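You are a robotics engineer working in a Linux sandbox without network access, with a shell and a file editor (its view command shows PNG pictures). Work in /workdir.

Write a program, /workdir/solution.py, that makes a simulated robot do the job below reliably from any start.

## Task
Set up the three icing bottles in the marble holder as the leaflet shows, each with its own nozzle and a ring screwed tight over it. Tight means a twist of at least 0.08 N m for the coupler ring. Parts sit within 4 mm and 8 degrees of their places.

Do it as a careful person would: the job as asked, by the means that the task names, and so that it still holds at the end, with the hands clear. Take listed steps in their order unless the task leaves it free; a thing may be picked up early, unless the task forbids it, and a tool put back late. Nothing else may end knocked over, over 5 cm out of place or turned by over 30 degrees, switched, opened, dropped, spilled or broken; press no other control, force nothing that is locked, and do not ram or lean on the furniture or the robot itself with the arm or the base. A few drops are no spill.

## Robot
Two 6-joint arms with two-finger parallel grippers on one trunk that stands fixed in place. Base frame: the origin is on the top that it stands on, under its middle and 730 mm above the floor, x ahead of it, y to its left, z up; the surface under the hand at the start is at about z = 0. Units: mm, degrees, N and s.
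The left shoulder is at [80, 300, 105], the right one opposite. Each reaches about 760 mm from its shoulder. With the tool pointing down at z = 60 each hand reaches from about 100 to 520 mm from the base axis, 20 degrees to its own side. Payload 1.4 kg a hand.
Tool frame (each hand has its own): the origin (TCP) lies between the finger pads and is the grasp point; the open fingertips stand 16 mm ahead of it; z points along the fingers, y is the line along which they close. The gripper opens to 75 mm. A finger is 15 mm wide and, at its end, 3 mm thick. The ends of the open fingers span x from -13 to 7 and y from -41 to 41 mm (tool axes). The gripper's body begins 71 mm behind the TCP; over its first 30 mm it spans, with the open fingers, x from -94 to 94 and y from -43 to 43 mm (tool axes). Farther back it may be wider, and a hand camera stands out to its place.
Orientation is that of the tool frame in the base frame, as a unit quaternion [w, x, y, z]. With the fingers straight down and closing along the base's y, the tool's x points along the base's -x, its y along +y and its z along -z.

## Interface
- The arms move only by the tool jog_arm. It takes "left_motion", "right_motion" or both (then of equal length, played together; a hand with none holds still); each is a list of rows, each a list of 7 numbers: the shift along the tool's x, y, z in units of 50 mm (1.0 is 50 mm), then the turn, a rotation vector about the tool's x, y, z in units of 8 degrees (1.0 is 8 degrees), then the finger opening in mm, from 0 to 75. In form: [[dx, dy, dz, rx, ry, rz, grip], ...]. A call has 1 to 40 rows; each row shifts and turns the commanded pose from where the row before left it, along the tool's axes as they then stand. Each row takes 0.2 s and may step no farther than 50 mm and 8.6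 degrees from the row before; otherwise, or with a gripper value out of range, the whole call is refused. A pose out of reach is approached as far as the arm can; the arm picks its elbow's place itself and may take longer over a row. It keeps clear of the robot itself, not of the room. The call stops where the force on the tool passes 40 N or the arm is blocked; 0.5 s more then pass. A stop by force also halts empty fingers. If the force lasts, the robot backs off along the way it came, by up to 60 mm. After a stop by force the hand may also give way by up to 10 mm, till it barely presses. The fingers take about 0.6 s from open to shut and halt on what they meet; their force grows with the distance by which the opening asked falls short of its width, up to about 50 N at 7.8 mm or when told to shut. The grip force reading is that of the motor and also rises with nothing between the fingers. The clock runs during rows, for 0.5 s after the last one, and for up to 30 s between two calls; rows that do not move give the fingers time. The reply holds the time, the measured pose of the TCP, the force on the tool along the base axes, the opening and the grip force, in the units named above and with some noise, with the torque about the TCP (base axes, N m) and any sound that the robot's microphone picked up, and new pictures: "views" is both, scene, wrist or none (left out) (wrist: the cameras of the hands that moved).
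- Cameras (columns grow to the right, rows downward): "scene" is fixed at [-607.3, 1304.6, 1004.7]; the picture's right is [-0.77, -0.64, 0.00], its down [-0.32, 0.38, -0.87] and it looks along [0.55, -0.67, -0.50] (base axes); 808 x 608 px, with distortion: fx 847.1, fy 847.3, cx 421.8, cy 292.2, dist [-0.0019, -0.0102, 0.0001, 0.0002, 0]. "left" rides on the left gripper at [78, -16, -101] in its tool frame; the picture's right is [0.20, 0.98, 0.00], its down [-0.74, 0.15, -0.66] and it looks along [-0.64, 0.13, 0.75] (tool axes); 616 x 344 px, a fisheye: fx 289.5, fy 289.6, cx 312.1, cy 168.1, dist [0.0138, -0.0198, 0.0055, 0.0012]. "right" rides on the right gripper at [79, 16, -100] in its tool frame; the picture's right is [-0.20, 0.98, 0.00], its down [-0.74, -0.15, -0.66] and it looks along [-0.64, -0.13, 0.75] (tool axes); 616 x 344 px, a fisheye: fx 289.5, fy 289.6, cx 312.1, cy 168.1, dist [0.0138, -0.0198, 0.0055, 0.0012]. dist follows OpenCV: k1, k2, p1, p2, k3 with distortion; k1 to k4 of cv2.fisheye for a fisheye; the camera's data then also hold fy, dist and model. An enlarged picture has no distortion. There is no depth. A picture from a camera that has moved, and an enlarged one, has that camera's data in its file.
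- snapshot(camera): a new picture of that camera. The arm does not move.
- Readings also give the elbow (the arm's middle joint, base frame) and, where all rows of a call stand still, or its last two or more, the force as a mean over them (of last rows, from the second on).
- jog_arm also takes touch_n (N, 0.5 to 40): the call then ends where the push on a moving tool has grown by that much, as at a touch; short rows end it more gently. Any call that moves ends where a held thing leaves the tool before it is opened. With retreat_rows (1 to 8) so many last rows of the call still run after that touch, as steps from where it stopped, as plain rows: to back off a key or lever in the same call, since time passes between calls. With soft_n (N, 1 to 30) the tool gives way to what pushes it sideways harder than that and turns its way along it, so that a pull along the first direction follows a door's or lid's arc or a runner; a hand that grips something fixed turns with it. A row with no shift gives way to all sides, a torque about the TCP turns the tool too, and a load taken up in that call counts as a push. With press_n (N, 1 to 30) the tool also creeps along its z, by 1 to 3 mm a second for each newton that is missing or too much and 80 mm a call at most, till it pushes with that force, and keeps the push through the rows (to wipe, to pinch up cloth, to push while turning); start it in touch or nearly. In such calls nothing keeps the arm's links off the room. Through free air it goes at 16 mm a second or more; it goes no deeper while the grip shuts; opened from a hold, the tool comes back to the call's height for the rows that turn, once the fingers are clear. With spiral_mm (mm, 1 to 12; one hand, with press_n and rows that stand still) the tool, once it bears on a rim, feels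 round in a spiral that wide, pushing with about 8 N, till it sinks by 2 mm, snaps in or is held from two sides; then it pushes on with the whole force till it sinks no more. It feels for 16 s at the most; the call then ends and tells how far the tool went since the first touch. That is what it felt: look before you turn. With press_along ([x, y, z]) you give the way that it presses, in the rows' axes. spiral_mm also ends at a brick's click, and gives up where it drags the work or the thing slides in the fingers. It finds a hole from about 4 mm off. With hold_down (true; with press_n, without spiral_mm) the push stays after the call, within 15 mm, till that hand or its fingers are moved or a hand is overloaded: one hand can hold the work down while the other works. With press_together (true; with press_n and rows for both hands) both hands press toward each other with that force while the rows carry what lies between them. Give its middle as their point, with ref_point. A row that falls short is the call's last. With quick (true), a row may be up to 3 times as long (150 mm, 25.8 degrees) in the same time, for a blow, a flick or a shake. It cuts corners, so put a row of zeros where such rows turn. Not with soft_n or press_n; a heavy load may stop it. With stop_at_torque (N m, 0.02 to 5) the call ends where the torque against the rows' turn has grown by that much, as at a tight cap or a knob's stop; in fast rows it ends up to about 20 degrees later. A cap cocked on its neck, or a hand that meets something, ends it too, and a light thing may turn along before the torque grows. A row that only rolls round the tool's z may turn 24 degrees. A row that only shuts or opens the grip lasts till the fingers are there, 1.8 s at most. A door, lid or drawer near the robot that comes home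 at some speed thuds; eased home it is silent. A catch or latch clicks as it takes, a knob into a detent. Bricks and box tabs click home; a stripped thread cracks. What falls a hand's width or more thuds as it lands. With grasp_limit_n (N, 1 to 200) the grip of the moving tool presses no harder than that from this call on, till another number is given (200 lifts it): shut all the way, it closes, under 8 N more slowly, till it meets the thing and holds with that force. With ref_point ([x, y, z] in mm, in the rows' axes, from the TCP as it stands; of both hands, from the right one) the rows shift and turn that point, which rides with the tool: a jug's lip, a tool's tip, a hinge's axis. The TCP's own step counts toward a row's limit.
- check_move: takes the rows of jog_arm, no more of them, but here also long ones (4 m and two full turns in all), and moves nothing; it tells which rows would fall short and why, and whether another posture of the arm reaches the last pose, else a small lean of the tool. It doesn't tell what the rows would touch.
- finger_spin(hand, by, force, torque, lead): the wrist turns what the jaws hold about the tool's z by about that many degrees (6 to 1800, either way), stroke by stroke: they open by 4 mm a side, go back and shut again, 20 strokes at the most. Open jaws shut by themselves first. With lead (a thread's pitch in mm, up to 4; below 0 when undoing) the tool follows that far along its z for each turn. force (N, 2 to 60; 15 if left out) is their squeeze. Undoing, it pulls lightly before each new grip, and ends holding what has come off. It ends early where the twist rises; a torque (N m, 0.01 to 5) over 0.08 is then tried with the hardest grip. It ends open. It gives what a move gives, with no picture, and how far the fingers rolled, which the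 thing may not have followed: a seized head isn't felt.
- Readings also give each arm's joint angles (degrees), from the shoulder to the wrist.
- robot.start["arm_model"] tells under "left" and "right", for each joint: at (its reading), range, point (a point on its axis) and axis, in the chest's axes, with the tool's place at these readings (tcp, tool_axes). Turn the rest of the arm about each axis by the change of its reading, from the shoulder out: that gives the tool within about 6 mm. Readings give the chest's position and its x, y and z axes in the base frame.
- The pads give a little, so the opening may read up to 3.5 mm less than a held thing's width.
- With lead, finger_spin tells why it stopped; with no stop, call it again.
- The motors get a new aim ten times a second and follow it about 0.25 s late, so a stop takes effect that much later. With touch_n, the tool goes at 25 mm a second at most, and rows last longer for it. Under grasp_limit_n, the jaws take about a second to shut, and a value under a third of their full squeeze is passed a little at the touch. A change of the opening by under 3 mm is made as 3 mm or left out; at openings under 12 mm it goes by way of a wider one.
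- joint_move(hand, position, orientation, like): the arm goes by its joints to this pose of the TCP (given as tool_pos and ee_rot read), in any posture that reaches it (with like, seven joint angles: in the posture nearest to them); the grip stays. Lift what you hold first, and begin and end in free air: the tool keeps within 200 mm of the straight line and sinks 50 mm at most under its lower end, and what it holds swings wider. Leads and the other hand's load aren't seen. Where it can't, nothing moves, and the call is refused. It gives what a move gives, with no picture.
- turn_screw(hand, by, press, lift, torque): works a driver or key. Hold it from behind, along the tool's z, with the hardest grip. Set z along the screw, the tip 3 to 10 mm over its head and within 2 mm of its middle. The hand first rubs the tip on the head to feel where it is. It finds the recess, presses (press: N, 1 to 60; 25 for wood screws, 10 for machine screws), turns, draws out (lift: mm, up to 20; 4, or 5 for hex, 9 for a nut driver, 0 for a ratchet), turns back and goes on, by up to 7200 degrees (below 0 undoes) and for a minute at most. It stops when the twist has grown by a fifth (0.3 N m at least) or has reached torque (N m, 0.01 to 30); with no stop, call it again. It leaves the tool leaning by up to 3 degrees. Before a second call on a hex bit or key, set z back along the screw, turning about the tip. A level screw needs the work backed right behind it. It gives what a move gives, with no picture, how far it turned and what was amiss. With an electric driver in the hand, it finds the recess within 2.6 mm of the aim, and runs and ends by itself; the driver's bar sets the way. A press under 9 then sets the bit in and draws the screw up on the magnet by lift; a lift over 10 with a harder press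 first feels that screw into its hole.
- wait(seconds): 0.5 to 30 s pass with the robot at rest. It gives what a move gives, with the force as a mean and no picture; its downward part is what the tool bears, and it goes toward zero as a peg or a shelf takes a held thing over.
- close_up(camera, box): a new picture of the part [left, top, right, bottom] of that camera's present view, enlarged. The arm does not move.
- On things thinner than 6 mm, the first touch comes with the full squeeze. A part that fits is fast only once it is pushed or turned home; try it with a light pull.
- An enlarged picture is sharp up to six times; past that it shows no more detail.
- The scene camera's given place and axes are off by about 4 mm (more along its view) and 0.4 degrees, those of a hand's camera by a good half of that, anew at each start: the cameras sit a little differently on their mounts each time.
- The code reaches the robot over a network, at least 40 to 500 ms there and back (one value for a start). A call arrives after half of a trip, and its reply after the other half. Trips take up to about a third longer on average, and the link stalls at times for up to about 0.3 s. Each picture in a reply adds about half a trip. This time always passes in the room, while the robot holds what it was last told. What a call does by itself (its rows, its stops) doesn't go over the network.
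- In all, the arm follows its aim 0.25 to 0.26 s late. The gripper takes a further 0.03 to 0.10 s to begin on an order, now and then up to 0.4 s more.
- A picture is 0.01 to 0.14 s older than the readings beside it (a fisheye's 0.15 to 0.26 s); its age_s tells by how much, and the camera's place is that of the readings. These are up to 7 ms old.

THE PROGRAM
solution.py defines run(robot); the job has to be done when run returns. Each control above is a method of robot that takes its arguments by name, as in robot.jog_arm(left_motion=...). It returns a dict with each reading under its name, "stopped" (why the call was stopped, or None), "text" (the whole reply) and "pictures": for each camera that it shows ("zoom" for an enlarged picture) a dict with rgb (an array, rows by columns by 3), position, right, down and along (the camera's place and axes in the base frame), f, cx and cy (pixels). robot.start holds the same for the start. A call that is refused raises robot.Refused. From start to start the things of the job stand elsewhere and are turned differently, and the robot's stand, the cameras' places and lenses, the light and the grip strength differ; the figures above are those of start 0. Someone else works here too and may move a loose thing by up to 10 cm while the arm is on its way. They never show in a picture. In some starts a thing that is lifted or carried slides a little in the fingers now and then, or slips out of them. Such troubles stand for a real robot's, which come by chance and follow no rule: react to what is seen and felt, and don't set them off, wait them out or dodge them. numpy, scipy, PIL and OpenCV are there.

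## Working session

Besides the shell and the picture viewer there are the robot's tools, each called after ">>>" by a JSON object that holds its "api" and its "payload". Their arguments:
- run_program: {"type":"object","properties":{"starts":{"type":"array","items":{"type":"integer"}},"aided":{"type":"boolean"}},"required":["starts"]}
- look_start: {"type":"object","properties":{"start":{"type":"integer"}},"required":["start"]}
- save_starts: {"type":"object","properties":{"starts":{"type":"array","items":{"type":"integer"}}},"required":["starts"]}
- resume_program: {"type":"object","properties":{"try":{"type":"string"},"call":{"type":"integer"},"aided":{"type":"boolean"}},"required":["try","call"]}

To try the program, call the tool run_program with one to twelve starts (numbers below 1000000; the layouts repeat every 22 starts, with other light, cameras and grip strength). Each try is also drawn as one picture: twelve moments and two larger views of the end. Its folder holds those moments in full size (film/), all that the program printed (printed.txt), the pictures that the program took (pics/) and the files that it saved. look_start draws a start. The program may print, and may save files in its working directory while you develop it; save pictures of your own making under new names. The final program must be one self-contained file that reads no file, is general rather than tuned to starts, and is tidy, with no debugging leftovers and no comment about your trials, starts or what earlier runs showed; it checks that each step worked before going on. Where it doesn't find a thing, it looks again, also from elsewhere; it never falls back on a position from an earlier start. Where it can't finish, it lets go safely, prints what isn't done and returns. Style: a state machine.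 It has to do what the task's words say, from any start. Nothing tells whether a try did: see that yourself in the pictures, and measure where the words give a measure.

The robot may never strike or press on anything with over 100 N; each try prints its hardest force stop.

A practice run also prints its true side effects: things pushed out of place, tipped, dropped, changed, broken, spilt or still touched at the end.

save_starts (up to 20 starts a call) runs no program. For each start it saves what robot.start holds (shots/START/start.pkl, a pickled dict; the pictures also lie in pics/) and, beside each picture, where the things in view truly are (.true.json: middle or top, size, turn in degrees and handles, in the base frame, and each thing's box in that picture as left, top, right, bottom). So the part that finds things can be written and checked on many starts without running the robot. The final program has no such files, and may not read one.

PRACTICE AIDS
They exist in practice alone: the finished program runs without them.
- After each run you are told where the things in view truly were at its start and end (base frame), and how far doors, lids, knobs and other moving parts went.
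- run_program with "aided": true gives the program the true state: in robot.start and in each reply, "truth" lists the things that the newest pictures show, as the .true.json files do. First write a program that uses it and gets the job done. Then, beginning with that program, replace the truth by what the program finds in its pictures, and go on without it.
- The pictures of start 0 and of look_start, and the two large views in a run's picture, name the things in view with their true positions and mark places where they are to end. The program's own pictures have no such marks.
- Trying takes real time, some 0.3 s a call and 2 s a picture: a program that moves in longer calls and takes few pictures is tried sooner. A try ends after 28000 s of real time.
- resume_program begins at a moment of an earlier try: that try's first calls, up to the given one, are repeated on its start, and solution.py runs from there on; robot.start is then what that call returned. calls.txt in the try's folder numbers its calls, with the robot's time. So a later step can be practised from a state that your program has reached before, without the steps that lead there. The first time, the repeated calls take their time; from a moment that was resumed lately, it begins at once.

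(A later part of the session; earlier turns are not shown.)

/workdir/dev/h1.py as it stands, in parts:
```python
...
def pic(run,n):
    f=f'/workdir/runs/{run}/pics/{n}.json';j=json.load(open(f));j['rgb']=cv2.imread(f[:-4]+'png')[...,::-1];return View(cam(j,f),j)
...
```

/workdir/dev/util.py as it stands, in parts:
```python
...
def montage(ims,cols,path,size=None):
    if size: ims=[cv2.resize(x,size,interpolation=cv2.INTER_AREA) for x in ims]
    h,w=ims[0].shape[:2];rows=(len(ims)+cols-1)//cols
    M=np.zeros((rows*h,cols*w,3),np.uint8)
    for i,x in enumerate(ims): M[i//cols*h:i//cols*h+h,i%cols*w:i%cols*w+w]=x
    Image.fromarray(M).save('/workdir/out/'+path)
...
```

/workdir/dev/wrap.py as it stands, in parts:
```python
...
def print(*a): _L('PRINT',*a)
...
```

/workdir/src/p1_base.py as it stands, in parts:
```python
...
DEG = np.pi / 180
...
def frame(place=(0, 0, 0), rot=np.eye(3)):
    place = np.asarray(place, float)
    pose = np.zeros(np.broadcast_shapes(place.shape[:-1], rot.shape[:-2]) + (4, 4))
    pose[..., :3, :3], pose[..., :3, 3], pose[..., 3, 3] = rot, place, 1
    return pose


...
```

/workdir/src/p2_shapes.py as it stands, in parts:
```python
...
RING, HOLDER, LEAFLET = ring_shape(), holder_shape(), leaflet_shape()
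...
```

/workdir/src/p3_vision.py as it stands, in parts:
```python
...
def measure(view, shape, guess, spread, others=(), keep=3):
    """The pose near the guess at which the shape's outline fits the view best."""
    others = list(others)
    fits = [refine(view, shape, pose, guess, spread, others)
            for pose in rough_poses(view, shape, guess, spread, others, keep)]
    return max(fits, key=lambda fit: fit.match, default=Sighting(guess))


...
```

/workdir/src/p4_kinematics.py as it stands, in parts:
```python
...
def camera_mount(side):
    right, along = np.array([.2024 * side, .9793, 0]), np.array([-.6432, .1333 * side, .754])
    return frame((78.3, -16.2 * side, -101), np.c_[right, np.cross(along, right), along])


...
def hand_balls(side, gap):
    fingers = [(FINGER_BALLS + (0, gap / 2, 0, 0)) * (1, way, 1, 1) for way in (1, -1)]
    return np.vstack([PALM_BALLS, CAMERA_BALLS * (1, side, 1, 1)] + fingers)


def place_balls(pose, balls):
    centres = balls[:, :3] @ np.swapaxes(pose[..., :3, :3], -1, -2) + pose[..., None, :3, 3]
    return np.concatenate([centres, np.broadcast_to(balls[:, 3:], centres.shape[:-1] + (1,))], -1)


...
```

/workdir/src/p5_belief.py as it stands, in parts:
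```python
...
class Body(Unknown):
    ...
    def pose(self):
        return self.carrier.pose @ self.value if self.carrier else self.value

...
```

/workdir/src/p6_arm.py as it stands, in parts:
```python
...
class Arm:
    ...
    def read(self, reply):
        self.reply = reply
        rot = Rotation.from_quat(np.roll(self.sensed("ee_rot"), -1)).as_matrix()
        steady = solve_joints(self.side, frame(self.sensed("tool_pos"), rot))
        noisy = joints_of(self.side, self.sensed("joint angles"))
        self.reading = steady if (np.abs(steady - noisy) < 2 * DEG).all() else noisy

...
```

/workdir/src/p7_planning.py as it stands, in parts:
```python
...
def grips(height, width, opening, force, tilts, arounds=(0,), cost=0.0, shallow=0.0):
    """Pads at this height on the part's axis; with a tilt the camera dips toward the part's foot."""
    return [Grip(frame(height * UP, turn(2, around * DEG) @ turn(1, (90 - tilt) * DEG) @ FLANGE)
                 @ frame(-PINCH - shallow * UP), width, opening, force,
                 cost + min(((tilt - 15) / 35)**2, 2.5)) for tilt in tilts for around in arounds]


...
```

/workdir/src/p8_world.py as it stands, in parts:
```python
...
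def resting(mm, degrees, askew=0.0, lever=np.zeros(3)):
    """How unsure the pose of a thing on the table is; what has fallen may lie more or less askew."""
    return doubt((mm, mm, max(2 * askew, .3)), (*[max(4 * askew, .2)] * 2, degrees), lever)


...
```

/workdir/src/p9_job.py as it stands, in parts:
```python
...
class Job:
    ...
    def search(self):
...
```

View /workdir/runs/046_start164/film.png

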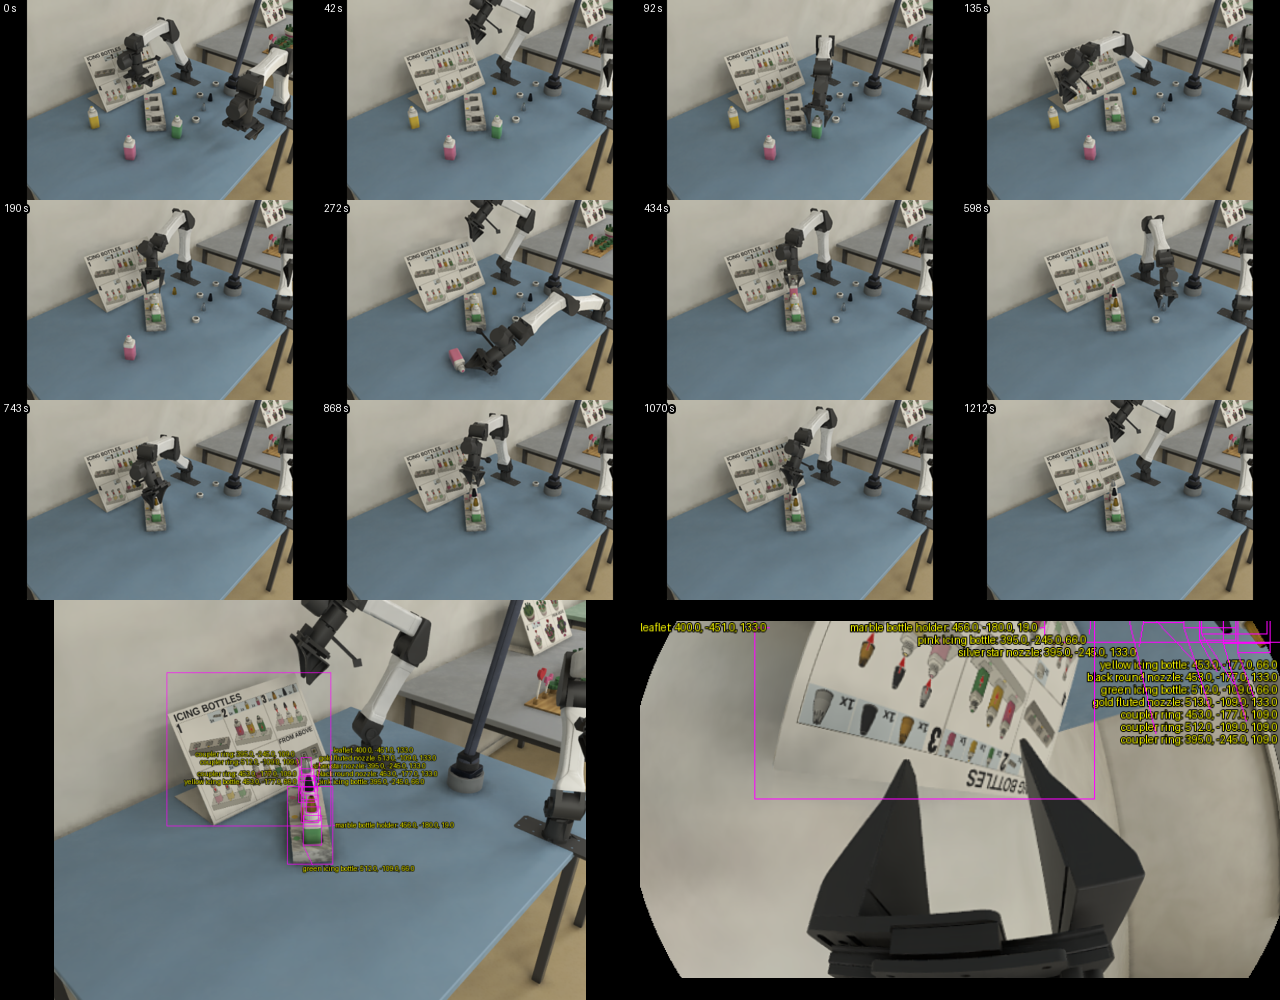

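>>> {"api": "run_program", "payload": {"starts": [169,170,171,172,173,174,175,176,177,178,179]}}

```text
start 169: the program ran to its end; ended at 1386 s after 648 calls; force stops 1, the hardest at 40 N; side effects: none; picture: runs/047_start169/film.png
truly, at the start (base frame, mm): marble bottle holder middle [566.0, -25.0, 19.0], turned 7.0 degrees; pink icing bottle middle [627.0, 218.0, 56.0], turned 120.0 degrees; silver star nozzle middle [92.0, 63.0, 21.0], turned 127.0 degrees; yellow icing bottle middle [764.0, 201.0, 56.0], turned 30.0 degrees; black round nozzle middle [330.0, 127.0, 21.0], turned -8.0 degrees; green icing bottle middle [759.0, 17.0, 56.0], turned -122.0 degrees; gold fluted nozzle middle [214.0, 77.0, 21.0], turned -139.0 degrees; coupler ring middle [510.0, 277.0, 9.0], turned 7.0 degrees; coupler ring middle [375.0, -72.0, 9.0], turned 12.0 degrees; coupler ring middle [393.0, 92.0, 9.0], turned -4.0 degrees; leaflet middle [628.0, -276.0, 133.0], turned -160.0 degrees
truly, at the end (base frame, mm): marble bottle holder middle [566.0, -25.0, 19.0], turned 7.0 degrees; pink icing bottle middle [476.0, -33.0, 66.0], turned 4.0 degrees; silver star nozzle middle [476.0, -33.0, 133.0], turned 77.0 degrees; yellow icing bottle middle [566.0, -21.0, 66.0], turned 4.0 degrees; black round nozzle middle [566.0, -21.0, 133.0], turned -46.0 degrees; green icing bottle middle [655.0, -10.0, 66.0], turned -176.0 degrees; gold fluted nozzle middle [655.0, -9.0, 133.0], turned -161.0 degrees; coupler ring middle [476.0, -33.0, 109.0], turned -25.0 degrees; coupler ring middle [566.0, -21.0, 109.0], turned -25.0 degrees; coupler ring middle [655.0, -10.0, 109.0], turned -44.0 degrees
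Setback in carry: the right arm was stopped: stopped in row 13 (right hand): the held thing left the tool; the commanded pose is now the measured one
Setback in drag_clear: the silver nozzle could not be taken where it lay
Setback in approach: the right arm was stopped: stopped in row 3 (right hand): the force on the tool passed its limit at 40 N (the readings are from after the stop); the commanded pose is now the measured one

start 170: the program ran to its end; ended at 950 s after 430 calls; force stops 0; side effects: none; picture: runs/047_start170/film.png
truly, at the start (base frame, mm): marble bottle holder middle [396.0, 218.0, 19.0], turned 178.0 degrees; pink icing bottle middle [330.0, 338.0, 56.0], turned -50.0 degrees; silver star nozzle middle [197.0, -131.0, 21.0], turned -175.0 degrees; yellow icing bottle middle [418.0, 330.0, 56.0], turned 169.0 degrees; black round nozzle middle [398.0, -230.0, 21.0], turned 91.0 degrees; green icing bottle middle [515.0, 398.0, 56.0], turned 68.0 degrees; gold fluted nozzle middle [494.0, 58.0, 21.0], turned -90.0 degrees; coupler ring middle [363.0, 69.0, 9.0], turned -176.0 degrees; coupler ring middle [222.0, -8.0, 9.0], turned 96.0 degrees; coupler ring middle [285.0, 48.0, 9.0], turned -27.0 degrees; leaflet middle [696.0, 208.0, 133.0], turned -91.0 degrees
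truly, at the end (base frame, mm): marble bottle holder middle [396.0, 218.0, 19.0], turned 178.0 degrees; pink icing bottle middle [486.0, 210.0, 66.0], turned -95.0 degrees; silver star nozzle middle [486.0, 211.0, 133.0], turned -107.0 degrees; yellow icing bottle middle [396.0, 213.0, 66.0], turned 175.0 degrees; black round nozzle middle [396.0, 213.0, 133.0], turned 129.0 degrees; green icing bottle middle [306.0, 217.0, 66.0], turned 85.0 degrees; gold fluted nozzle middle [306.0, 217.0, 133.0], turned -90.0 degrees; coupler ring middle [486.0, 210.0, 109.0], turned -157.0 degrees; coupler ring middle [306.0, 217.0, 109.0], turned 131.0 degrees; coupler ring middle [396.0, 213.0, 109.0], turned -5.0 degrees
Setback in verify: the silver nozzle does not sit in the pink bottle's place
Setback in approach: the black nozzle is not where it was

start 171: the program ran to its end; ended at 872 s after 384 calls; force stops 0; side effects: none; picture: runs/047_start171/film.png
truly, at the start (base frame, mm): marble bottle holder middle [357.0, 174.0, 19.0], turned -6.0 degrees; pink icing bottle middle [519.0, 267.0, 56.0], turned 6.0 degrees; silver star nozzle middle [272.0, -49.0, 21.0], turned 100.0 degrees; yellow icing bottle middle [670.0, 201.0, 56.0], turned -107.0 degrees; black round nozzle middle [21.0, -117.0, 21.0], turned -48.0 degrees; green icing bottle middle [653.0, 419.0, 56.0], turned -132.0 degrees; gold fluted nozzle middle [171.0, -93.0, 21.0], turned -10.0 degrees; coupler ring middle [213.0, -343.0, 9.0], turned 106.0 degrees; coupler ring middle [334.0, -85.0, 9.0], turned 152.0 degrees; coupler ring middle [154.0, -191.0, 9.0], turned -108.0 degrees; leaflet middle [583.0, -97.0, 133.0], turned -132.0 degrees
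truly, at the end (base frame, mm): marble bottle holder middle [357.0, 174.0, 19.0], turned -6.0 degrees; pink icing bottle middle [268.0, 188.0, 66.0], turned -10.0 degrees; silver star nozzle middle [267.0, 188.0, 133.0], turned 131.0 degrees; yellow icing bottle middle [357.0, 178.0, 66.0], turned -100.0 degrees; black round nozzle middle [357.0, 178.0, 133.0], turned 62.0 degrees; green icing bottle middle [446.0, 168.0, 66.0], turned 170.0 degrees; gold fluted nozzle middle [446.0, 168.0, 133.0], turned 79.0 degrees; coupler ring middle [268.0, 188.0, 109.0], turned -146.0 degrees; coupler ring middle [446.0, 168.0, 109.0], turned -174.0 degrees; coupler ring middle [357.0, 178.0, 109.0], turned -11.0 degrees
Setback in grasp: the left arm was stopped: stopped in row 6 (left hand): the held thing left the tool; the commanded pose is now the measured one

start 172: the program ran to its end; ended at 1072 s after 434 calls; force stops 0; side effects: none; picture: runs/047_start172/film.png
truly, at the start (base frame, mm): marble bottle holder middle [377.0, 233.0, 19.0], turned -98.0 degrees; pink icing bottle middle [263.0, 477.0, 56.0], turned 165.0 degrees; silver star nozzle middle [441.0, -236.0, 21.0], turned 164.0 degrees; yellow icing bottle middle [507.0, 515.0, 56.0], turned 135.0 degrees; black round nozzle middle [400.0, 41.0, 21.0], turned 11.0 degrees; green icing bottle middle [488.0, 189.0, 56.0], turned -163.0 degrees; gold fluted nozzle middle [526.0, -170.0, 21.0], turned -151.0 degrees; coupler ring middle [223.0, 9.0, 9.0], turned 7.0 degrees; coupler ring middle [357.0, -49.0, 9.0], turned -170.0 degrees; coupler ring middle [533.0, 43.0, 9.0], turned 118.0 degrees; leaflet middle [708.0, 315.0, 133.0], turned -95.0 degrees
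truly, at the end (base frame, mm): marble bottle holder middle [377.0, 233.0, 19.0], turned -98.0 degrees; pink icing bottle middle [394.0, 322.0, 66.0], turned 79.0 degrees; silver star nozzle middle [394.0, 322.0, 133.0], turned -71.0 degrees; yellow icing bottle middle [381.0, 233.0, 66.0], turned 79.0 degrees; black round nozzle middle [382.0, 233.0, 133.0], turned 54.0 degrees; green icing bottle middle [369.0, 144.0, 66.0], turned 169.0 degrees; gold fluted nozzle middle [369.0, 144.0, 133.0], turned -101.0 degrees; coupler ring middle [394.0, 322.0, 109.0], turned 70.0 degrees; coupler ring middle [369.0, 144.0, 109.0], turned -147.0 degrees; coupler ring middle [381.0, 233.0, 109.0], turned 124.0 degrees
Setback in approach: the silver nozzle is not where it was

start 173: the program ran to its end; ended at 896 s after 428 calls; force stops 0; side effects: none; picture: runs/047_start173/film.png
truly, at the start (base frame, mm): marble bottle holder middle [513.0, 95.0, 19.0], turned 45.0 degrees; pink icing bottle middle [489.0, 358.0, 56.0], turned -101.0 degrees; silver star nozzle middle [289.0, -114.0, 21.0], turned -80.0 degrees; yellow icing bottle middle [535.0, 258.0, 56.0], turned -5.0 degrees; black round nozzle middle [379.0, 201.0, 21.0], turned 97.0 degrees; green icing bottle middle [784.0, 366.0, 56.0], turned -8.0 degrees; gold fluted nozzle middle [254.0, -178.0, 21.0], turned 99.0 degrees; coupler ring middle [239.0, -59.0, 9.0], turned -74.0 degrees; coupler ring middle [143.0, -140.0, 9.0], turned -8.0 degrees; coupler ring middle [232.0, 66.0, 9.0], turned -77.0 degrees; leaflet middle [610.0, -102.0, 133.0], turned -139.0 degrees
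truly, at the end (base frame, mm): marble bottle holder middle [513.0, 95.0, 19.0], turned 45.0 degrees; pink icing bottle middle [446.0, 34.0, 66.0], turned -138.0 degrees; silver star nozzle middle [446.0, 35.0, 133.0], turned -57.0 degrees; yellow icing bottle middle [510.0, 98.0, 66.0], turned -48.0 degrees; black round nozzle middle [510.0, 98.0, 133.0], turned 74.0 degrees; green icing bottle middle [573.0, 162.0, 66.0], turned -48.0 degrees; gold fluted nozzle middle [574.0, 162.0, 133.0], turned 148.0 degrees; coupler ring middle [573.0, 162.0, 109.0], turned -33.0 degrees; coupler ring middle [510.0, 98.0, 109.0], turned 41.0 degrees; coupler ring middle [446.0, 34.0, 109.0], turned -63.0 degrees

start 174: the program ran to its end; ended at 858 s after 362 calls; force stops 0; side effects: none; picture: runs/047_start174/film.png
truly, at the start (base frame, mm): marble bottle holder middle [327.0, 210.0, 19.0], turned -60.0 degrees; pink icing bottle middle [479.0, 433.0, 56.0], turned 22.0 degrees; silver star nozzle middle [404.0, -227.0, 21.0], turned -40.0 degrees; yellow icing bottle middle [408.0, 577.0, 56.0], turned -72.0 degrees; black round nozzle middle [397.0, 34.0, 21.0], turned 91.0 degrees; green icing bottle middle [384.0, 655.0, 56.0], turned -95.0 degrees; gold fluted nozzle middle [512.0, -174.0, 21.0], turned 128.0 degrees; coupler ring middle [440.0, -54.0, 9.0], turned 126.0 degrees; coupler ring middle [521.0, -18.0, 9.0], turned -21.0 degrees; coupler ring middle [260.0, 1.0, 9.0], turned 112.0 degrees
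truly, at the end (base frame, mm): marble bottle holder middle [327.0, 210.0, 19.0], turned -60.0 degrees; pink icing bottle middle [286.0, 290.0, 66.0], turned 27.0 degrees; silver star nozzle middle [286.0, 289.0, 133.0], turned 9.0 degrees; yellow icing bottle middle [331.0, 212.0, 66.0], turned -153.0 degrees; black round nozzle middle [331.0, 211.0, 133.0], turned 116.0 degrees; green icing bottle middle [375.0, 134.0, 66.0], turned 117.0 degrees; gold fluted nozzle middle [375.0, 134.0, 133.0], turned 165.0 degrees; coupler ring middle [331.0, 212.0, 109.0], turned 146.0 degrees; coupler ring middle [286.0, 289.0, 109.0], turned 11.0 degrees; coupler ring middle [375.0, 134.0, 109.0], turned 132.0 degrees

start 175: the program ran to its end; ended at 922 s after 416 calls; force stops 0; side effects: none; picture: runs/047_start175/film.png
truly, at the start (base frame, mm): marble bottle holder middle [412.0, -24.0, 19.0], turned -179.0 degrees; pink icing bottle middle [657.0, -99.0, 56.0], turned -100.0 degrees; silver star nozzle middle [293.0, 124.0, 21.0], turned 156.0 degrees; yellow icing bottle middle [783.0, -98.0, 56.0], turned 81.0 degrees; black round nozzle middle [382.0, 127.0, 21.0], turned 22.0 degrees; green icing bottle middle [492.0, -155.0, 56.0], turned -78.0 degrees; gold fluted nozzle middle [224.0, -130.0, 21.0], turned -153.0 degrees; coupler ring middle [177.0, 159.0, 9.0], turned 108.0 degrees; coupler ring middle [316.0, -160.0, 9.0], turned 7.0 degrees; coupler ring middle [68.0, -159.0, 9.0], turned 169.0 degrees; leaflet middle [529.0, -326.0, 133.0], turned -172.0 degrees
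truly, at the end (base frame, mm): marble bottle holder middle [412.0, -24.0, 19.0], turned -179.0 degrees; pink icing bottle middle [502.0, -26.0, 66.0], turned -92.0 degrees; silver star nozzle middle [503.0, -27.0, 133.0], turned 134.0 degrees; yellow icing bottle middle [412.0, -28.0, 66.0], turned 88.0 degrees; black round nozzle middle [412.0, -28.0, 133.0], turned -9.0 degrees; green icing bottle middle [322.0, -30.0, 66.0], turned -92.0 degrees; gold fluted nozzle middle [322.0, -30.0, 133.0], turned -152.0 degrees; coupler ring middle [502.0, -26.0, 109.0], turned 59.0 degrees; coupler ring middle [412.0, -28.0, 109.0], turned 14.0 degrees; coupler ring middle [322.0, -30.0, 109.0], turned 135.0 degrees; leaflet middle [529.0, -326.0, 133.0], turned -172.0 degrees

start 176: the program ran to its end; ended at 1061 s after 424 calls; force stops 0; side effects: none; picture: runs/047_start176/film.png
truly, at the start (base frame, mm): marble bottle holder middle [402.0, 199.0, 19.0], turned 83.0 degrees; pink icing bottle middle [437.0, 427.0, 56.0], turned 89.0 degrees; silver star nozzle middle [179.0, 89.0, 21.0], turned -159.0 degrees; yellow icing bottle middle [308.0, 479.0, 56.0], turned 177.0 degrees; black round nozzle middle [360.0, -147.0, 21.0], turned 172.0 degrees; green icing bottle middle [519.0, 168.0, 56.0], turned -110.0 degrees; gold fluted nozzle middle [352.0, -212.0, 21.0], turned -168.0 degrees; coupler ring middle [537.0, 255.0, 9.0], turned 123.0 degrees; coupler ring middle [593.0, -68.0, 9.0], turned 19.0 degrees; coupler ring middle [312.0, -2.0, 9.0], turned -138.0 degrees; leaflet middle [737.0, 292.0, 133.0], turned -89.0 degrees
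truly, at the end (base frame, mm): marble bottle holder middle [402.0, 199.0, 19.0], turned 83.0 degrees; pink icing bottle middle [387.0, 110.0, 66.0], turned 79.0 degrees; silver star nozzle middle [386.0, 110.0, 133.0], turned -127.0 degrees; yellow icing bottle middle [398.0, 199.0, 66.0], turned 169.0 degrees; black round nozzle middle [397.0, 199.0, 133.0], turned -155.0 degrees; green icing bottle middle [409.0, 288.0, 66.0], turned -101.0 degrees; gold fluted nozzle middle [409.0, 288.0, 133.0], turned -129.0 degrees; coupler ring middle [398.0, 199.0, 109.0], turned 63.0 degrees; coupler ring middle [409.0, 288.0, 109.0], turned 36.0 degrees; coupler ring middle [387.0, 110.0, 109.0], turned -116.0 degrees
Setback in approach: the silver nozzle is not where it was

start 177: the program ran to its end; ended at 918 s after 416 calls; force stops 0; side effects: none; picture: runs/047_start177/film.png
truly, at the start (base frame, mm): marble bottle holder middle [355.0, 266.0, 19.0], turned -76.0 degrees; pink icing bottle middle [309.0, 466.0, 56.0], turned -125.0 degrees; silver star nozzle middle [266.0, -126.0, 21.0], turned 152.0 degrees; yellow icing bottle middle [581.0, 401.0, 56.0], turned -81.0 degrees; black round nozzle middle [421.0, -263.0, 21.0], turned 7.0 degrees; green icing bottle middle [515.0, 141.0, 56.0], turned -154.0 degrees; gold fluted nozzle middle [325.0, 24.0, 21.0], turned -12.0 degrees; coupler ring middle [571.0, -296.0, 9.0], turned -169.0 degrees; coupler ring middle [511.0, -86.0, 9.0], turned 136.0 degrees; coupler ring middle [441.0, -77.0, 9.0], turned -177.0 degrees; leaflet middle [685.0, 13.0, 133.0], turned -86.0 degrees
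truly, at the end (base frame, mm): marble bottle holder middle [355.0, 266.0, 19.0], turned -76.0 degrees; pink icing bottle middle [337.0, 354.0, 66.0], turned -170.0 degrees; silver star nozzle middle [337.0, 354.0, 133.0], turned -140.0 degrees; yellow icing bottle middle [358.0, 267.0, 66.0], turned -80.0 degrees; black round nozzle middle [358.0, 267.0, 133.0], turned 56.0 degrees; green icing bottle middle [380.0, 179.0, 66.0], turned -170.0 degrees; gold fluted nozzle middle [379.0, 179.0, 133.0], turned 15.0 degrees; coupler ring middle [337.0, 354.0, 109.0], turned -65.0 degrees; coupler ring middle [358.0, 267.0, 109.0], turned 174.0 degrees; coupler ring middle [380.0, 179.0, 109.0], turned -154.0 degrees

start 178: the program ran to its end; ended at 881 s after 405 calls; force stops 0; side effects: none; picture: runs/047_start178/film.png
truly, at the start (base frame, mm): marble bottle holder middle [340.0, 176.0, 19.0], turned 130.0 degrees; pink icing bottle middle [581.0, 294.0, 56.0], turned -16.0 degrees; silver star nozzle middle [135.0, -99.0, 21.0], turned -97.0 degrees; yellow icing bottle middle [521.0, 402.0, 56.0], turned 62.0 degrees; black round nozzle middle [247.0, 52.0, 21.0], turned -164.0 degrees; green icing bottle middle [751.0, 213.0, 56.0], turned 179.0 degrees; gold fluted nozzle middle [238.0, -64.0, 21.0], turned 52.0 degrees; coupler ring middle [350.0, 0.0, 9.0], turned 155.0 degrees; coupler ring middle [172.0, -54.0, 9.0], turned 114.0 degrees; coupler ring middle [350.0, -139.0, 9.0], turned 63.0 degrees; leaflet middle [506.0, -208.0, 133.0], turned -136.0 degrees
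truly, at the end (base frame, mm): marble bottle holder middle [340.0, 176.0, 19.0], turned 130.0 degrees; pink icing bottle middle [395.0, 104.0, 66.0], turned -53.0 degrees; silver star nozzle middle [394.0, 104.0, 133.0], turned -42.0 degrees; yellow icing bottle middle [337.0, 173.0, 66.0], turned 37.0 degrees; black round nozzle middle [337.0, 173.0, 133.0], turned -141.0 degrees; green icing bottle middle [278.0, 242.0, 66.0], turned 127.0 degrees; gold fluted nozzle middle [278.0, 242.0, 133.0], turned 96.0 degrees; coupler ring middle [337.0, 173.0, 109.0], turned 173.0 degrees; coupler ring middle [395.0, 104.0, 109.0], turned 142.0 degrees; coupler ring middle [278.0, 242.0, 109.0], turned 97.0 degrees; leaflet middle [506.0, -208.0, 133.0], turned -136.0 degrees
Setback in grasp: the left arm was stopped: stopped in row 6 (left hand): the held thing left the tool; the commanded pose is now the measured one

start 179: the program ran to its end; ended at 874 s after 376 calls; force stops 0; side effects: none; picture: runs/047_start179/film.png
truly, at the start (base frame, mm): marble bottle holder middle [298.0, 51.0, 19.0], turned -43.0 degrees; pink icing bottle middle [641.0, 208.0, 56.0], turned -136.0 degrees; silver star nozzle middle [128.0, 72.0, 21.0], turned -74.0 degrees; yellow icing bottle middle [434.0, 219.0, 56.0], turned 139.0 degrees; black round nozzle middle [182.0, 45.0, 21.0], turned -53.0 degrees; green icing bottle middle [476.0, 113.0, 56.0], turned 131.0 degrees; gold fluted nozzle middle [331.0, -150.0, 21.0], turned 138.0 degrees; coupler ring middle [88.0, -39.0, 9.0], turned 179.0 degrees; coupler ring middle [229.0, -133.0, 9.0], turned -119.0 degrees; coupler ring middle [244.0, -57.0, 9.0], turned -132.0 degrees; leaflet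 middle [602.0, -66.0, 133.0], turned -142.0 degrees
truly, at the end (base frame, mm): marble bottle holder middle [298.0, 51.0, 19.0], turned -43.0 degrees; pink icing bottle middle [235.0, 116.0, 66.0], turned -136.0 degrees; silver star nozzle middle [235.0, 116.0, 133.0], turned -59.0 degrees; yellow icing bottle middle [301.0, 54.0, 66.0], turned 134.0 degrees; black round nozzle middle [301.0, 54.0, 133.0], turned -49.0 degrees; green icing bottle middle [367.0, -7.0, 66.0], turned 135.0 degrees; gold fluted nozzle middle [366.0, -7.0, 133.0], turned -178.0 degrees; coupler ring middle [235.0, 116.0, 109.0], turned 89.0 degrees; coupler ring middle [367.0, -7.0, 109.0], turned -120.0 degrees; coupler ring middle [301.0, 54.0, 109.0], turned -121.0 degrees
```

```bash
cd /workdir/runs/047_start169; ls; grep -vn "jog_arm$\|check_move$\|close_up$\|snapshot$" calls.txt | head; ls pics | grep png | sort -n | tr '\n' ' ' | sed 's/.png//g; s/_left/l/g; s/_right/r/g; s/_zoom/z/g; s/_scene/s/g'
```

```text
calls.txt
film
film.png
pics
printed.txt
solution.py
000l 000r 000s 001l 003r 006s 007z 008z 010z 011z 012z 013z 016l 019l 021l 026r 029r 032r 036l 039l 044r 049l 053l 056l 067l 070l 077l 080l 093l 097r 102l 106l 117l 120l 126l 128l 136l 139l 142l 149l 155l 158l 164l 171l 176l 181r 184r 191r 193r 199r 202r 208r 212r 215r 224r 227r 230r 234r 237r 241r 248r 257l 260r 263r 264s 266r 270r 273r 285l 289r 292r 298r 300r 303r 305r 307r 320r 324r 327r 335r 337r 339r 349r 351r 352r 356l 359l 508l 512r 515r 524l 528r 531r 536r 538r 545r 550r 557r 558r 561r 563r 615r 619l 625l 631l 633l 639l 641l 645l 653l 654l 658r 660r 704r 706r 
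```

View /workdir/runs/047_start169/film.png

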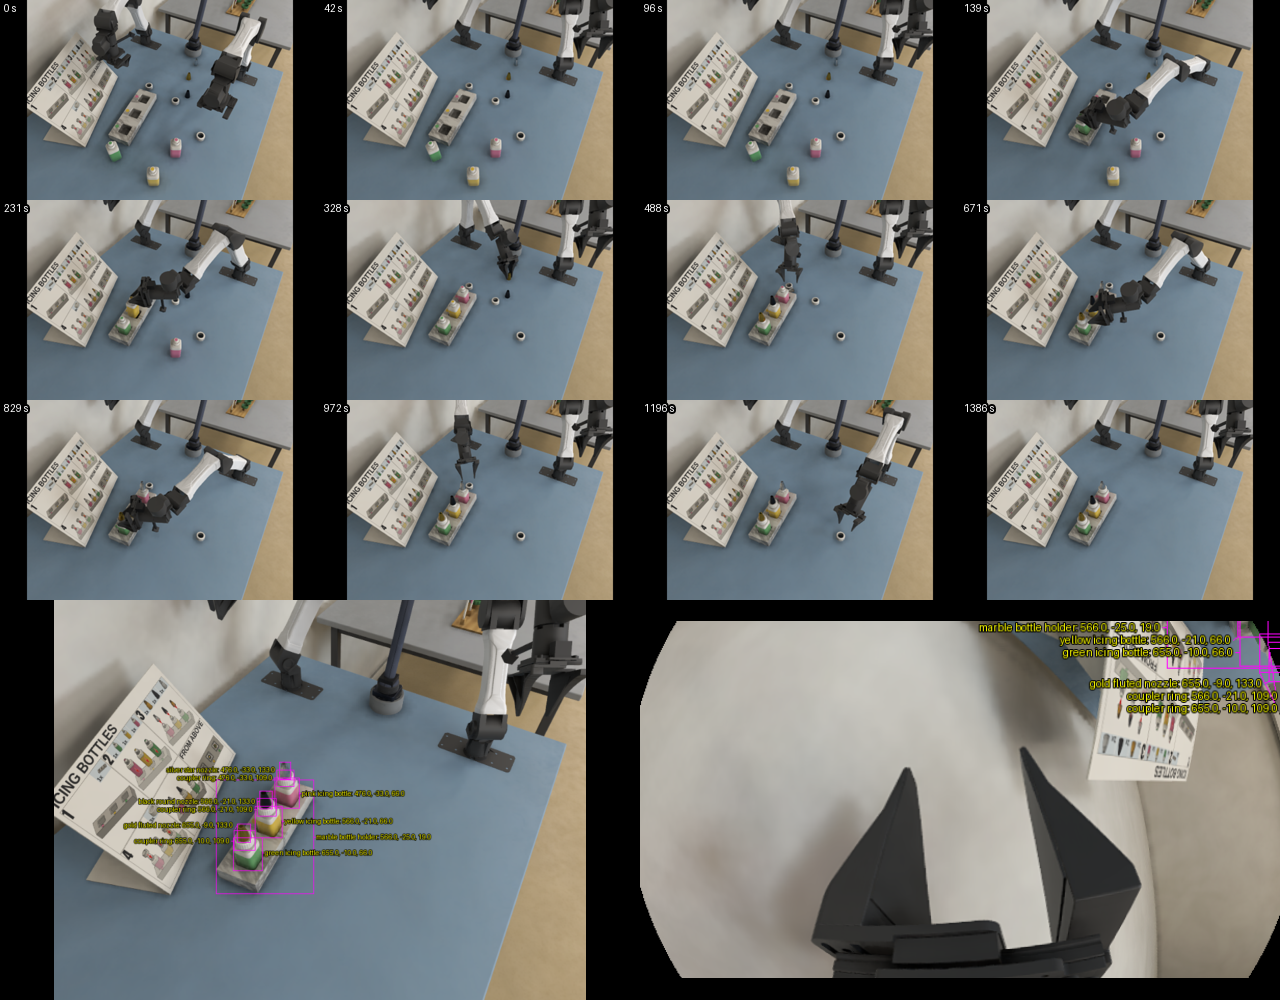

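```bash
cd /workdir/dev; export OMP_NUM_THREADS=1; cat > k9.py <<'EOF'
from h1 import *
t=[]
for n in '248r 512r 515r 524l 528r 531r'.split():
    v=pic('047_start169',n[:-1]+{'l':'_left','r':'_right'}[n[-1]]);s=measure(v,RING,frame((375,-72,0)),resting(20,3))
    print(n,'eye',v.eye,'ring',s.pose[:3,3],'m%.2f'%s.match);t.append(cv2.putText(v.rgb.astype(np.uint8).copy(),n,(5,20),0,.6,(255,255,0),2))
montage(t,2,'a.png')
EOF
python k9.py
```

```text
248r eye [166.9 -37.8 106. ] ring [375. -72.   0.] m0.00
512r eye [ 208.9 -198.9  138.5] ring [369.42 -72.38  -0.  ] m0.86
515r eye [ 242.4 -171.4   75.9] ring [371.8  -71.21   0.09] m0.91
524l eye [336.3  19.2 326.7] ring [373.62 -75.04  -0.02] m0.95
528r eye [ 213.3 -201.4  141.1] ring [369.39 -71.88   0.01] m0.90
531r eye [ 245.2 -172.4   77.1] ring [372.11 -70.58   0.1 ] m0.81
```

View /workdir/out/a.png

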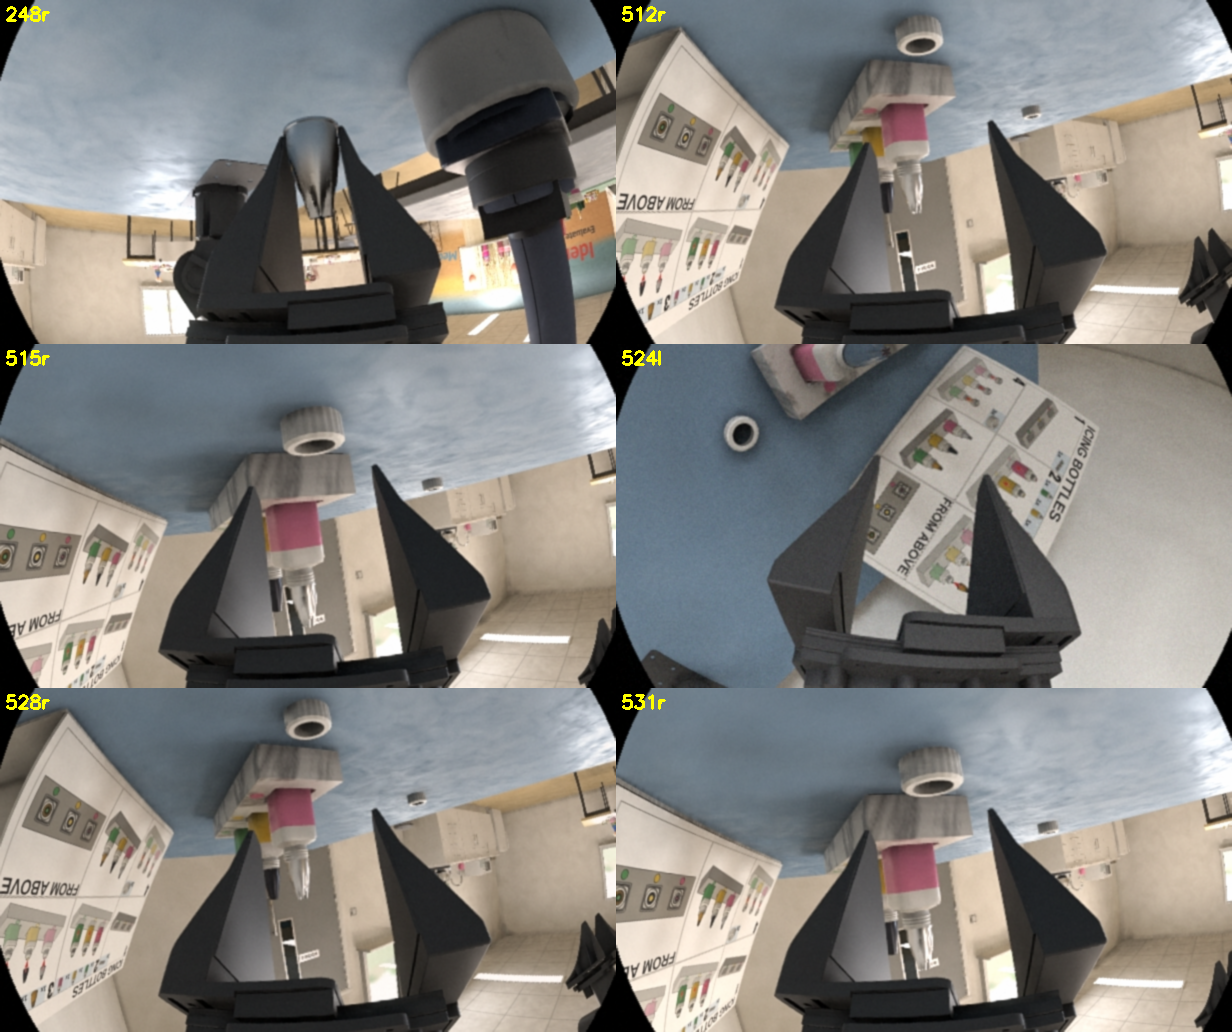

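```bash
cd /workdir/dev; export OMP_NUM_THREADS=1; sed -n '/^def hand_balls/,/^def arm_balls/p' ../src/p4_kinematics.py | head -30; cat > k10.py <<'EOF'
from h1 import *
import re,collections
for n in ('515_right','531_right','536_right'):
    T=pic('047_start169',n).pose@inv(camera_mount(-1));print(n,T[:3,3],'tilt',np.arctan2(-T[2,0],-T[2,2])/DEG)
for t in (30,38,44,49):
    b=place_balls(grips(14,0,0,0,(t,))[0].pose[None],hand_balls(-1,58))[0];low=b[:,2]-b[:,3]
    print(t,'big',low[b[:,3]>=5].min(),'small',low[b[:,3]<5].min())
D=collections.defaultdict(list)
for f in glob.glob('/workdir/runs/0[23][3468903]_*/log.txt'):
    k=None
    for l in open(f):
        if l.startswith('STATE'):
            m=re.search(r'approach .* (ring|nozzle) \w+ tilt (-?\d+)',l)
            if m: k=int(m.group(2));D[k].append(0)
            elif 'grasp' not in l: k=None
        m=re.search(r' F \[(.*?)\]',l)
        if m and k is not None: D[k][-1]=max(D[k][-1],eval(m.group(1))[2])
for k in sorted(D): print(k,len(D[k]),np.quantile(D[k],(.5,.9,.97,1)))
EOF
python k10.py
```

```text
def hand_balls(side, gap):
    fingers = [(FINGER_BALLS + (0, gap / 2, 0, 0)) * (1, way, 1, 1) for way in (1, -1)]
    return np.vstack([PALM_BALLS, CAMERA_BALLS * (1, side, 1, 1)] + fingers)


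def place_balls(pose, balls):
    centres = balls[:, :3] @ np.swapaxes(pose[..., :3, :3], -1, -2) + pose[..., None, :3, 3]
    return np.concatenate([centres, np.broadcast_to(balls[:, 3:], centres.shape[:-1] + (1,))], -1)


def link_balls(poses):
    return np.concatenate([place_balls(pose, balls) for pose, balls in
                           zip(poses[1:], (UPPER_ARM_BALLS, FOREARM_BALLS, WRIST_BALLS))], -2)


def arm_balls(side, joints, gap):
515_right [346.11 -97.93  54.88] tilt 42.98060046157778
531_right [348.43 -98.21  56.28] tilt 43.045963784412656
536_right [372.17 -73.98  60.31] tilt 44.165994704607
30 big 23.95448267190433 small 4.4198729810778055
38 big 22.125219892550746 small 4.289469593000929
44 big 20.58348109505738 small 4.277338331241259
49 big 9.166000550711964 small 4.323511744044989
-75 2 [5.75 8.67 9.18 9.4 ]
10 12 [0.6  1.09 1.37 1.5 ]
20 258 [0.8 1.3 1.7 3.4]
30 132 [1.   1.5  2.31 3.5 ]
38 39 [1.   1.72 2.6  2.9 ]
44 17 [0.9  1.18 1.72 2.1 ]
49 11 [0.8  1.3  1.37 1.4 ]
90 6 [1.2  3.05 3.71 4.  ]
```

```bash
cd /workdir; grep -n check_move runs/047_start169/calls.txt | tr '\n' ';'; echo; awk '$2>935 && $2<1005' runs/047_start169/calls.txt | tr '\n' ';'; cmp solution.py dev/final_046.py && echo same
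```

```text
39:39 112.0 s check_move;79:79 196.2 s check_move;115:115 256.3 s check_move;150:150 317.6 s check_move;178:178 365.8 s check_move;202:202 405.7 s check_move;229:229 481.8 s check_move;249:249 531.3 s check_move;281:281 608.0 s check_move;461:461 961.3 s check_move;476:476 999.0 s check_move;564:564 1190.8 s check_move;
449 935.2 s jog_arm;450 937.6 s jog_arm;451 938.7 s jog_arm;452 940.9 s jog_arm;453 942.6 s jog_arm;454 943.9 s jog_arm;455 945.9 s jog_arm;456 946.7 s jog_arm;457 953.5 s jog_arm;458 958.2 s jog_arm;459 959.6 s jog_arm;460 960.4 s jog_arm;461 961.3 s check_move;462 963.7 s jog_arm;463 964.5 s jog_arm;464 966.5 s jog_arm;465 967.6 s jog_arm;466 968.7 s jog_arm;467 969.9 s jog_arm;468 971.9 s jog_arm;469 978.0 s jog_arm;470 983.5 s jog_arm;471 984.2 s jog_arm;472 990.8 s jog_arm;473 995.9 s jog_arm;474 997.3 s jog_arm;475 998.1 s jog_arm;476 999.0 s check_move;477 1001.4 s jog_arm;478 1002.2 s jog_arm;479 1004.2 s jog_arm;same
```

```bash
cd /workdir; cat > solution.py <<'EOF'
import numpy as np
def run(robot):
    s = robot.start
    print(s.get("stopped"), {k: v for k, v in s.items() if k.startswith("right_")})
    p = robot.snapshot(camera="scene")["pictures"]["scene"]
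    r = np.array([290, -150, 70.]) - p["position"]
    u = p["cx"] + p["f"] * (r @ p["right"]) / (r @ p["along"])
    v = p["cy"] + p["f"] * (r @ p["down"]) / (r @ p["along"])
    robot.close_up(camera="scene", box=[int(u - 160), int(max(v - 120, 0)), int(u + 160), int(max(v - 120, 0) + 240)])
    robot.snapshot(camera="right")
EOF
```

```text
(no output)
```

>>> {"api": "resume_program", "payload": {"try": "047_start169", "call": 465}}

```text
start 169: the program ran to its end; ended at 968 s after 3 calls; force stops 1, the hardest at 40 N; side effects: none; picture: runs/048_start169/film.png
truly, at the start (base frame, mm): marble bottle holder middle [566.0, -25.0, 19.0], turned 7.0 degrees; pink icing bottle middle [627.0, 218.0, 56.0], turned 120.0 degrees; silver star nozzle middle [92.0, 63.0, 21.0], turned 127.0 degrees; yellow icing bottle middle [764.0, 201.0, 56.0], turned 30.0 degrees; black round nozzle middle [330.0, 127.0, 21.0], turned -8.0 degrees; green icing bottle middle [759.0, 17.0, 56.0], turned -122.0 degrees; gold fluted nozzle middle [214.0, 77.0, 21.0], turned -139.0 degrees; coupler ring middle [510.0, 277.0, 9.0], turned 7.0 degrees; coupler ring middle [375.0, -72.0, 9.0], turned 12.0 degrees; coupler ring middle [393.0, 92.0, 9.0], turned -4.0 degrees; leaflet middle [628.0, -276.0, 133.0], turned -160.0 degrees
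truly, at the end (base frame, mm): marble bottle holder middle [566.0, -25.0, 19.0], turned 7.0 degrees; pink icing bottle middle [476.0, -33.0, 66.0], turned 7.0 degrees; silver star nozzle middle [476.0, -32.0, 133.0], turned 82.0 degrees; yellow icing bottle middle [566.0, -21.0, 66.0], turned 7.0 degrees; black round nozzle middle [566.0, -21.0, 133.0], turned -45.0 degrees; green icing bottle middle [655.0, -10.0, 66.0], turned -176.0 degrees; gold fluted nozzle middle [655.0, -9.0, 133.0], turned -161.0 degrees; coupler ring middle [510.0, 277.0, 9.0], turned 7.0 degrees; coupler ring middle [373.0, -71.0, 9.0], turned 14.0 degrees; coupler ring middle [655.0, -10.0, 109.0], turned -44.0 degrees; leaflet middle [628.0, -276.0, 133.0], turned -160.0 degrees
stopped in row 3 (right hand): the force on the tool passed its limit at 40 N (the readings are from after the stop); the commanded pose is now the measured one {'right_tool_pos': [367.4, -78.7, 14.3], 'right_ee_rot': [0.334, -0.338, 0.867, 0.148], 'right_ft_force': [-0.5, -0.2, 0.9], 'right_wrist_torque': [0.05, 0.11, 0.02], 'right_finger_gap': 57.5, 'right_gripper_force': 0.0, 'right_joint angles': [32.8, 5.4, 0.0, 134.0, -1.7, 81.7, -6.5], 'right_elbow': [98.1, -275.9, 367.9]}
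```

```bash
cd /workdir; cp dev/final_046.py solution.py; cmp solution.py runs/047_start179/solution.py && echo restored; ls runs/048*/pics
```

```text
restored
520_scene.json
520_scene.png
521_zoom.json
521_zoom.png
522_right.json
522_right.png
```

```bash
cd /workdir/runs/048_start169/pics; python -c "
import cv2,numpy as np
a=cv2.imread('521_zoom.png');b=cv2.resize(cv2.imread('522_right.png')[20:248,160:460],(800,a.shape[0]),interpolation=cv2.INTER_CUBIC)
cv2.imwrite('/workdir/out/a.png',np.hstack([a,b]))"; sed -n '1,50p' /workdir/src/p4_kinematics.py | grep -n "JOINTS_\|PINCH\|BALLS"
```

```text
7:JOINTS_LOW = np.array([-140, -70, -61, -85, -82, -113]) * DEG
8:JOINTS_HIGH = np.array([140, 110, 80, 85, 82, 113]) * DEG
10:PINCH = np.array([-1.0, 0, 8])      # where the pads meet a part, in the tool frame
14:UPPER_ARM_BALLS = np.linspace((0, 0, 0, 42), (0, 0, 264, 42), 7)
15:FOREARM_BALLS = np.linspace((40, 0, 55, 38), (215, 0, 60, 31), 6)
16:WRIST_BALLS = np.array([(0, 0, 0, 38), (40, 0, 10, 34), (85, 0, 0, 34), (74, 0, 65, 40)])
17:PALM_BALLS = np.array([(-44, 0, z, 33) for z in (-110, -135)]
19:CAMERA_BALLS = np.array([(85, -18, -111, 18), (60, -15, -116, 9), (38, -12, -119, 8), (14, -9, -122, 8)])
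20:FINGER_BALLS = np.array([(x, y, z, radius) for y, z, radius, xs in (
24:MAST_BALLS = np.vstack([np.linspace((0, 0, 70, 32), (-165, 0, 546, 32), 14),
```

View /workdir/out/a.png

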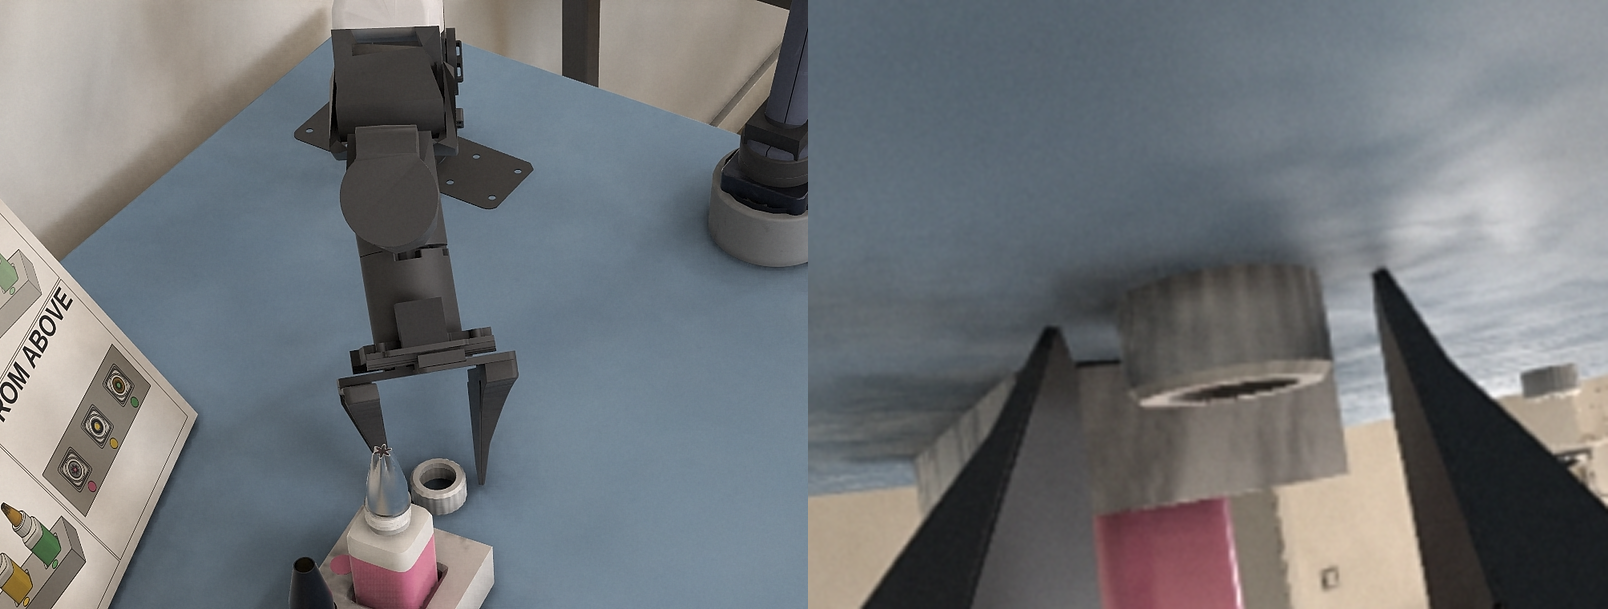

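```bash
cd /workdir; cmp solution.py runs/046_start158/solution.py && cmp solution.py runs/047_start179/solution.py && echo "identical to the tested file"; python -m py_compile solution.py && wc -l solution.py; grep -nE "open\(|pickle|truth|np\.load|imwrite|TODO|start [0-9]|trial" solution.py; grep -n "print(" solution.py; python - <<'EOF'
import ast,re
s=open('/workdir/solution.py').read();t=ast.parse(s)
names={n.name for n in ast.walk(t) if isinstance(n,(ast.FunctionDef,ast.ClassDef))}|{n.id for n in ast.walk(t) if isinstance(n,ast.Name)}|{a.asname or a.name for n in ast.walk(t) if isinstance(n,(ast.Import,ast.ImportFrom)) for a in n.names}
import builtins
print('used once:',[n for n in names if not hasattr(builtins,n) and len(re.findall(r'\b'+n+r'\b',s))<2])
EOF
grep -l "left the tool" runs/04[67]_*/printed.txt | wc -l; grep -l "Not done" runs/04[67]_*/printed.txt | wc -l
```

```text
identical to the tested file
2207 solution.py
1740:                print(f"Setback in {state.__name__}: {trouble}")
2203:                print(f"Not done, {pocket}: " + ", ".join(steps or ["its ring is not tight"]))
used once: []
5
0
```

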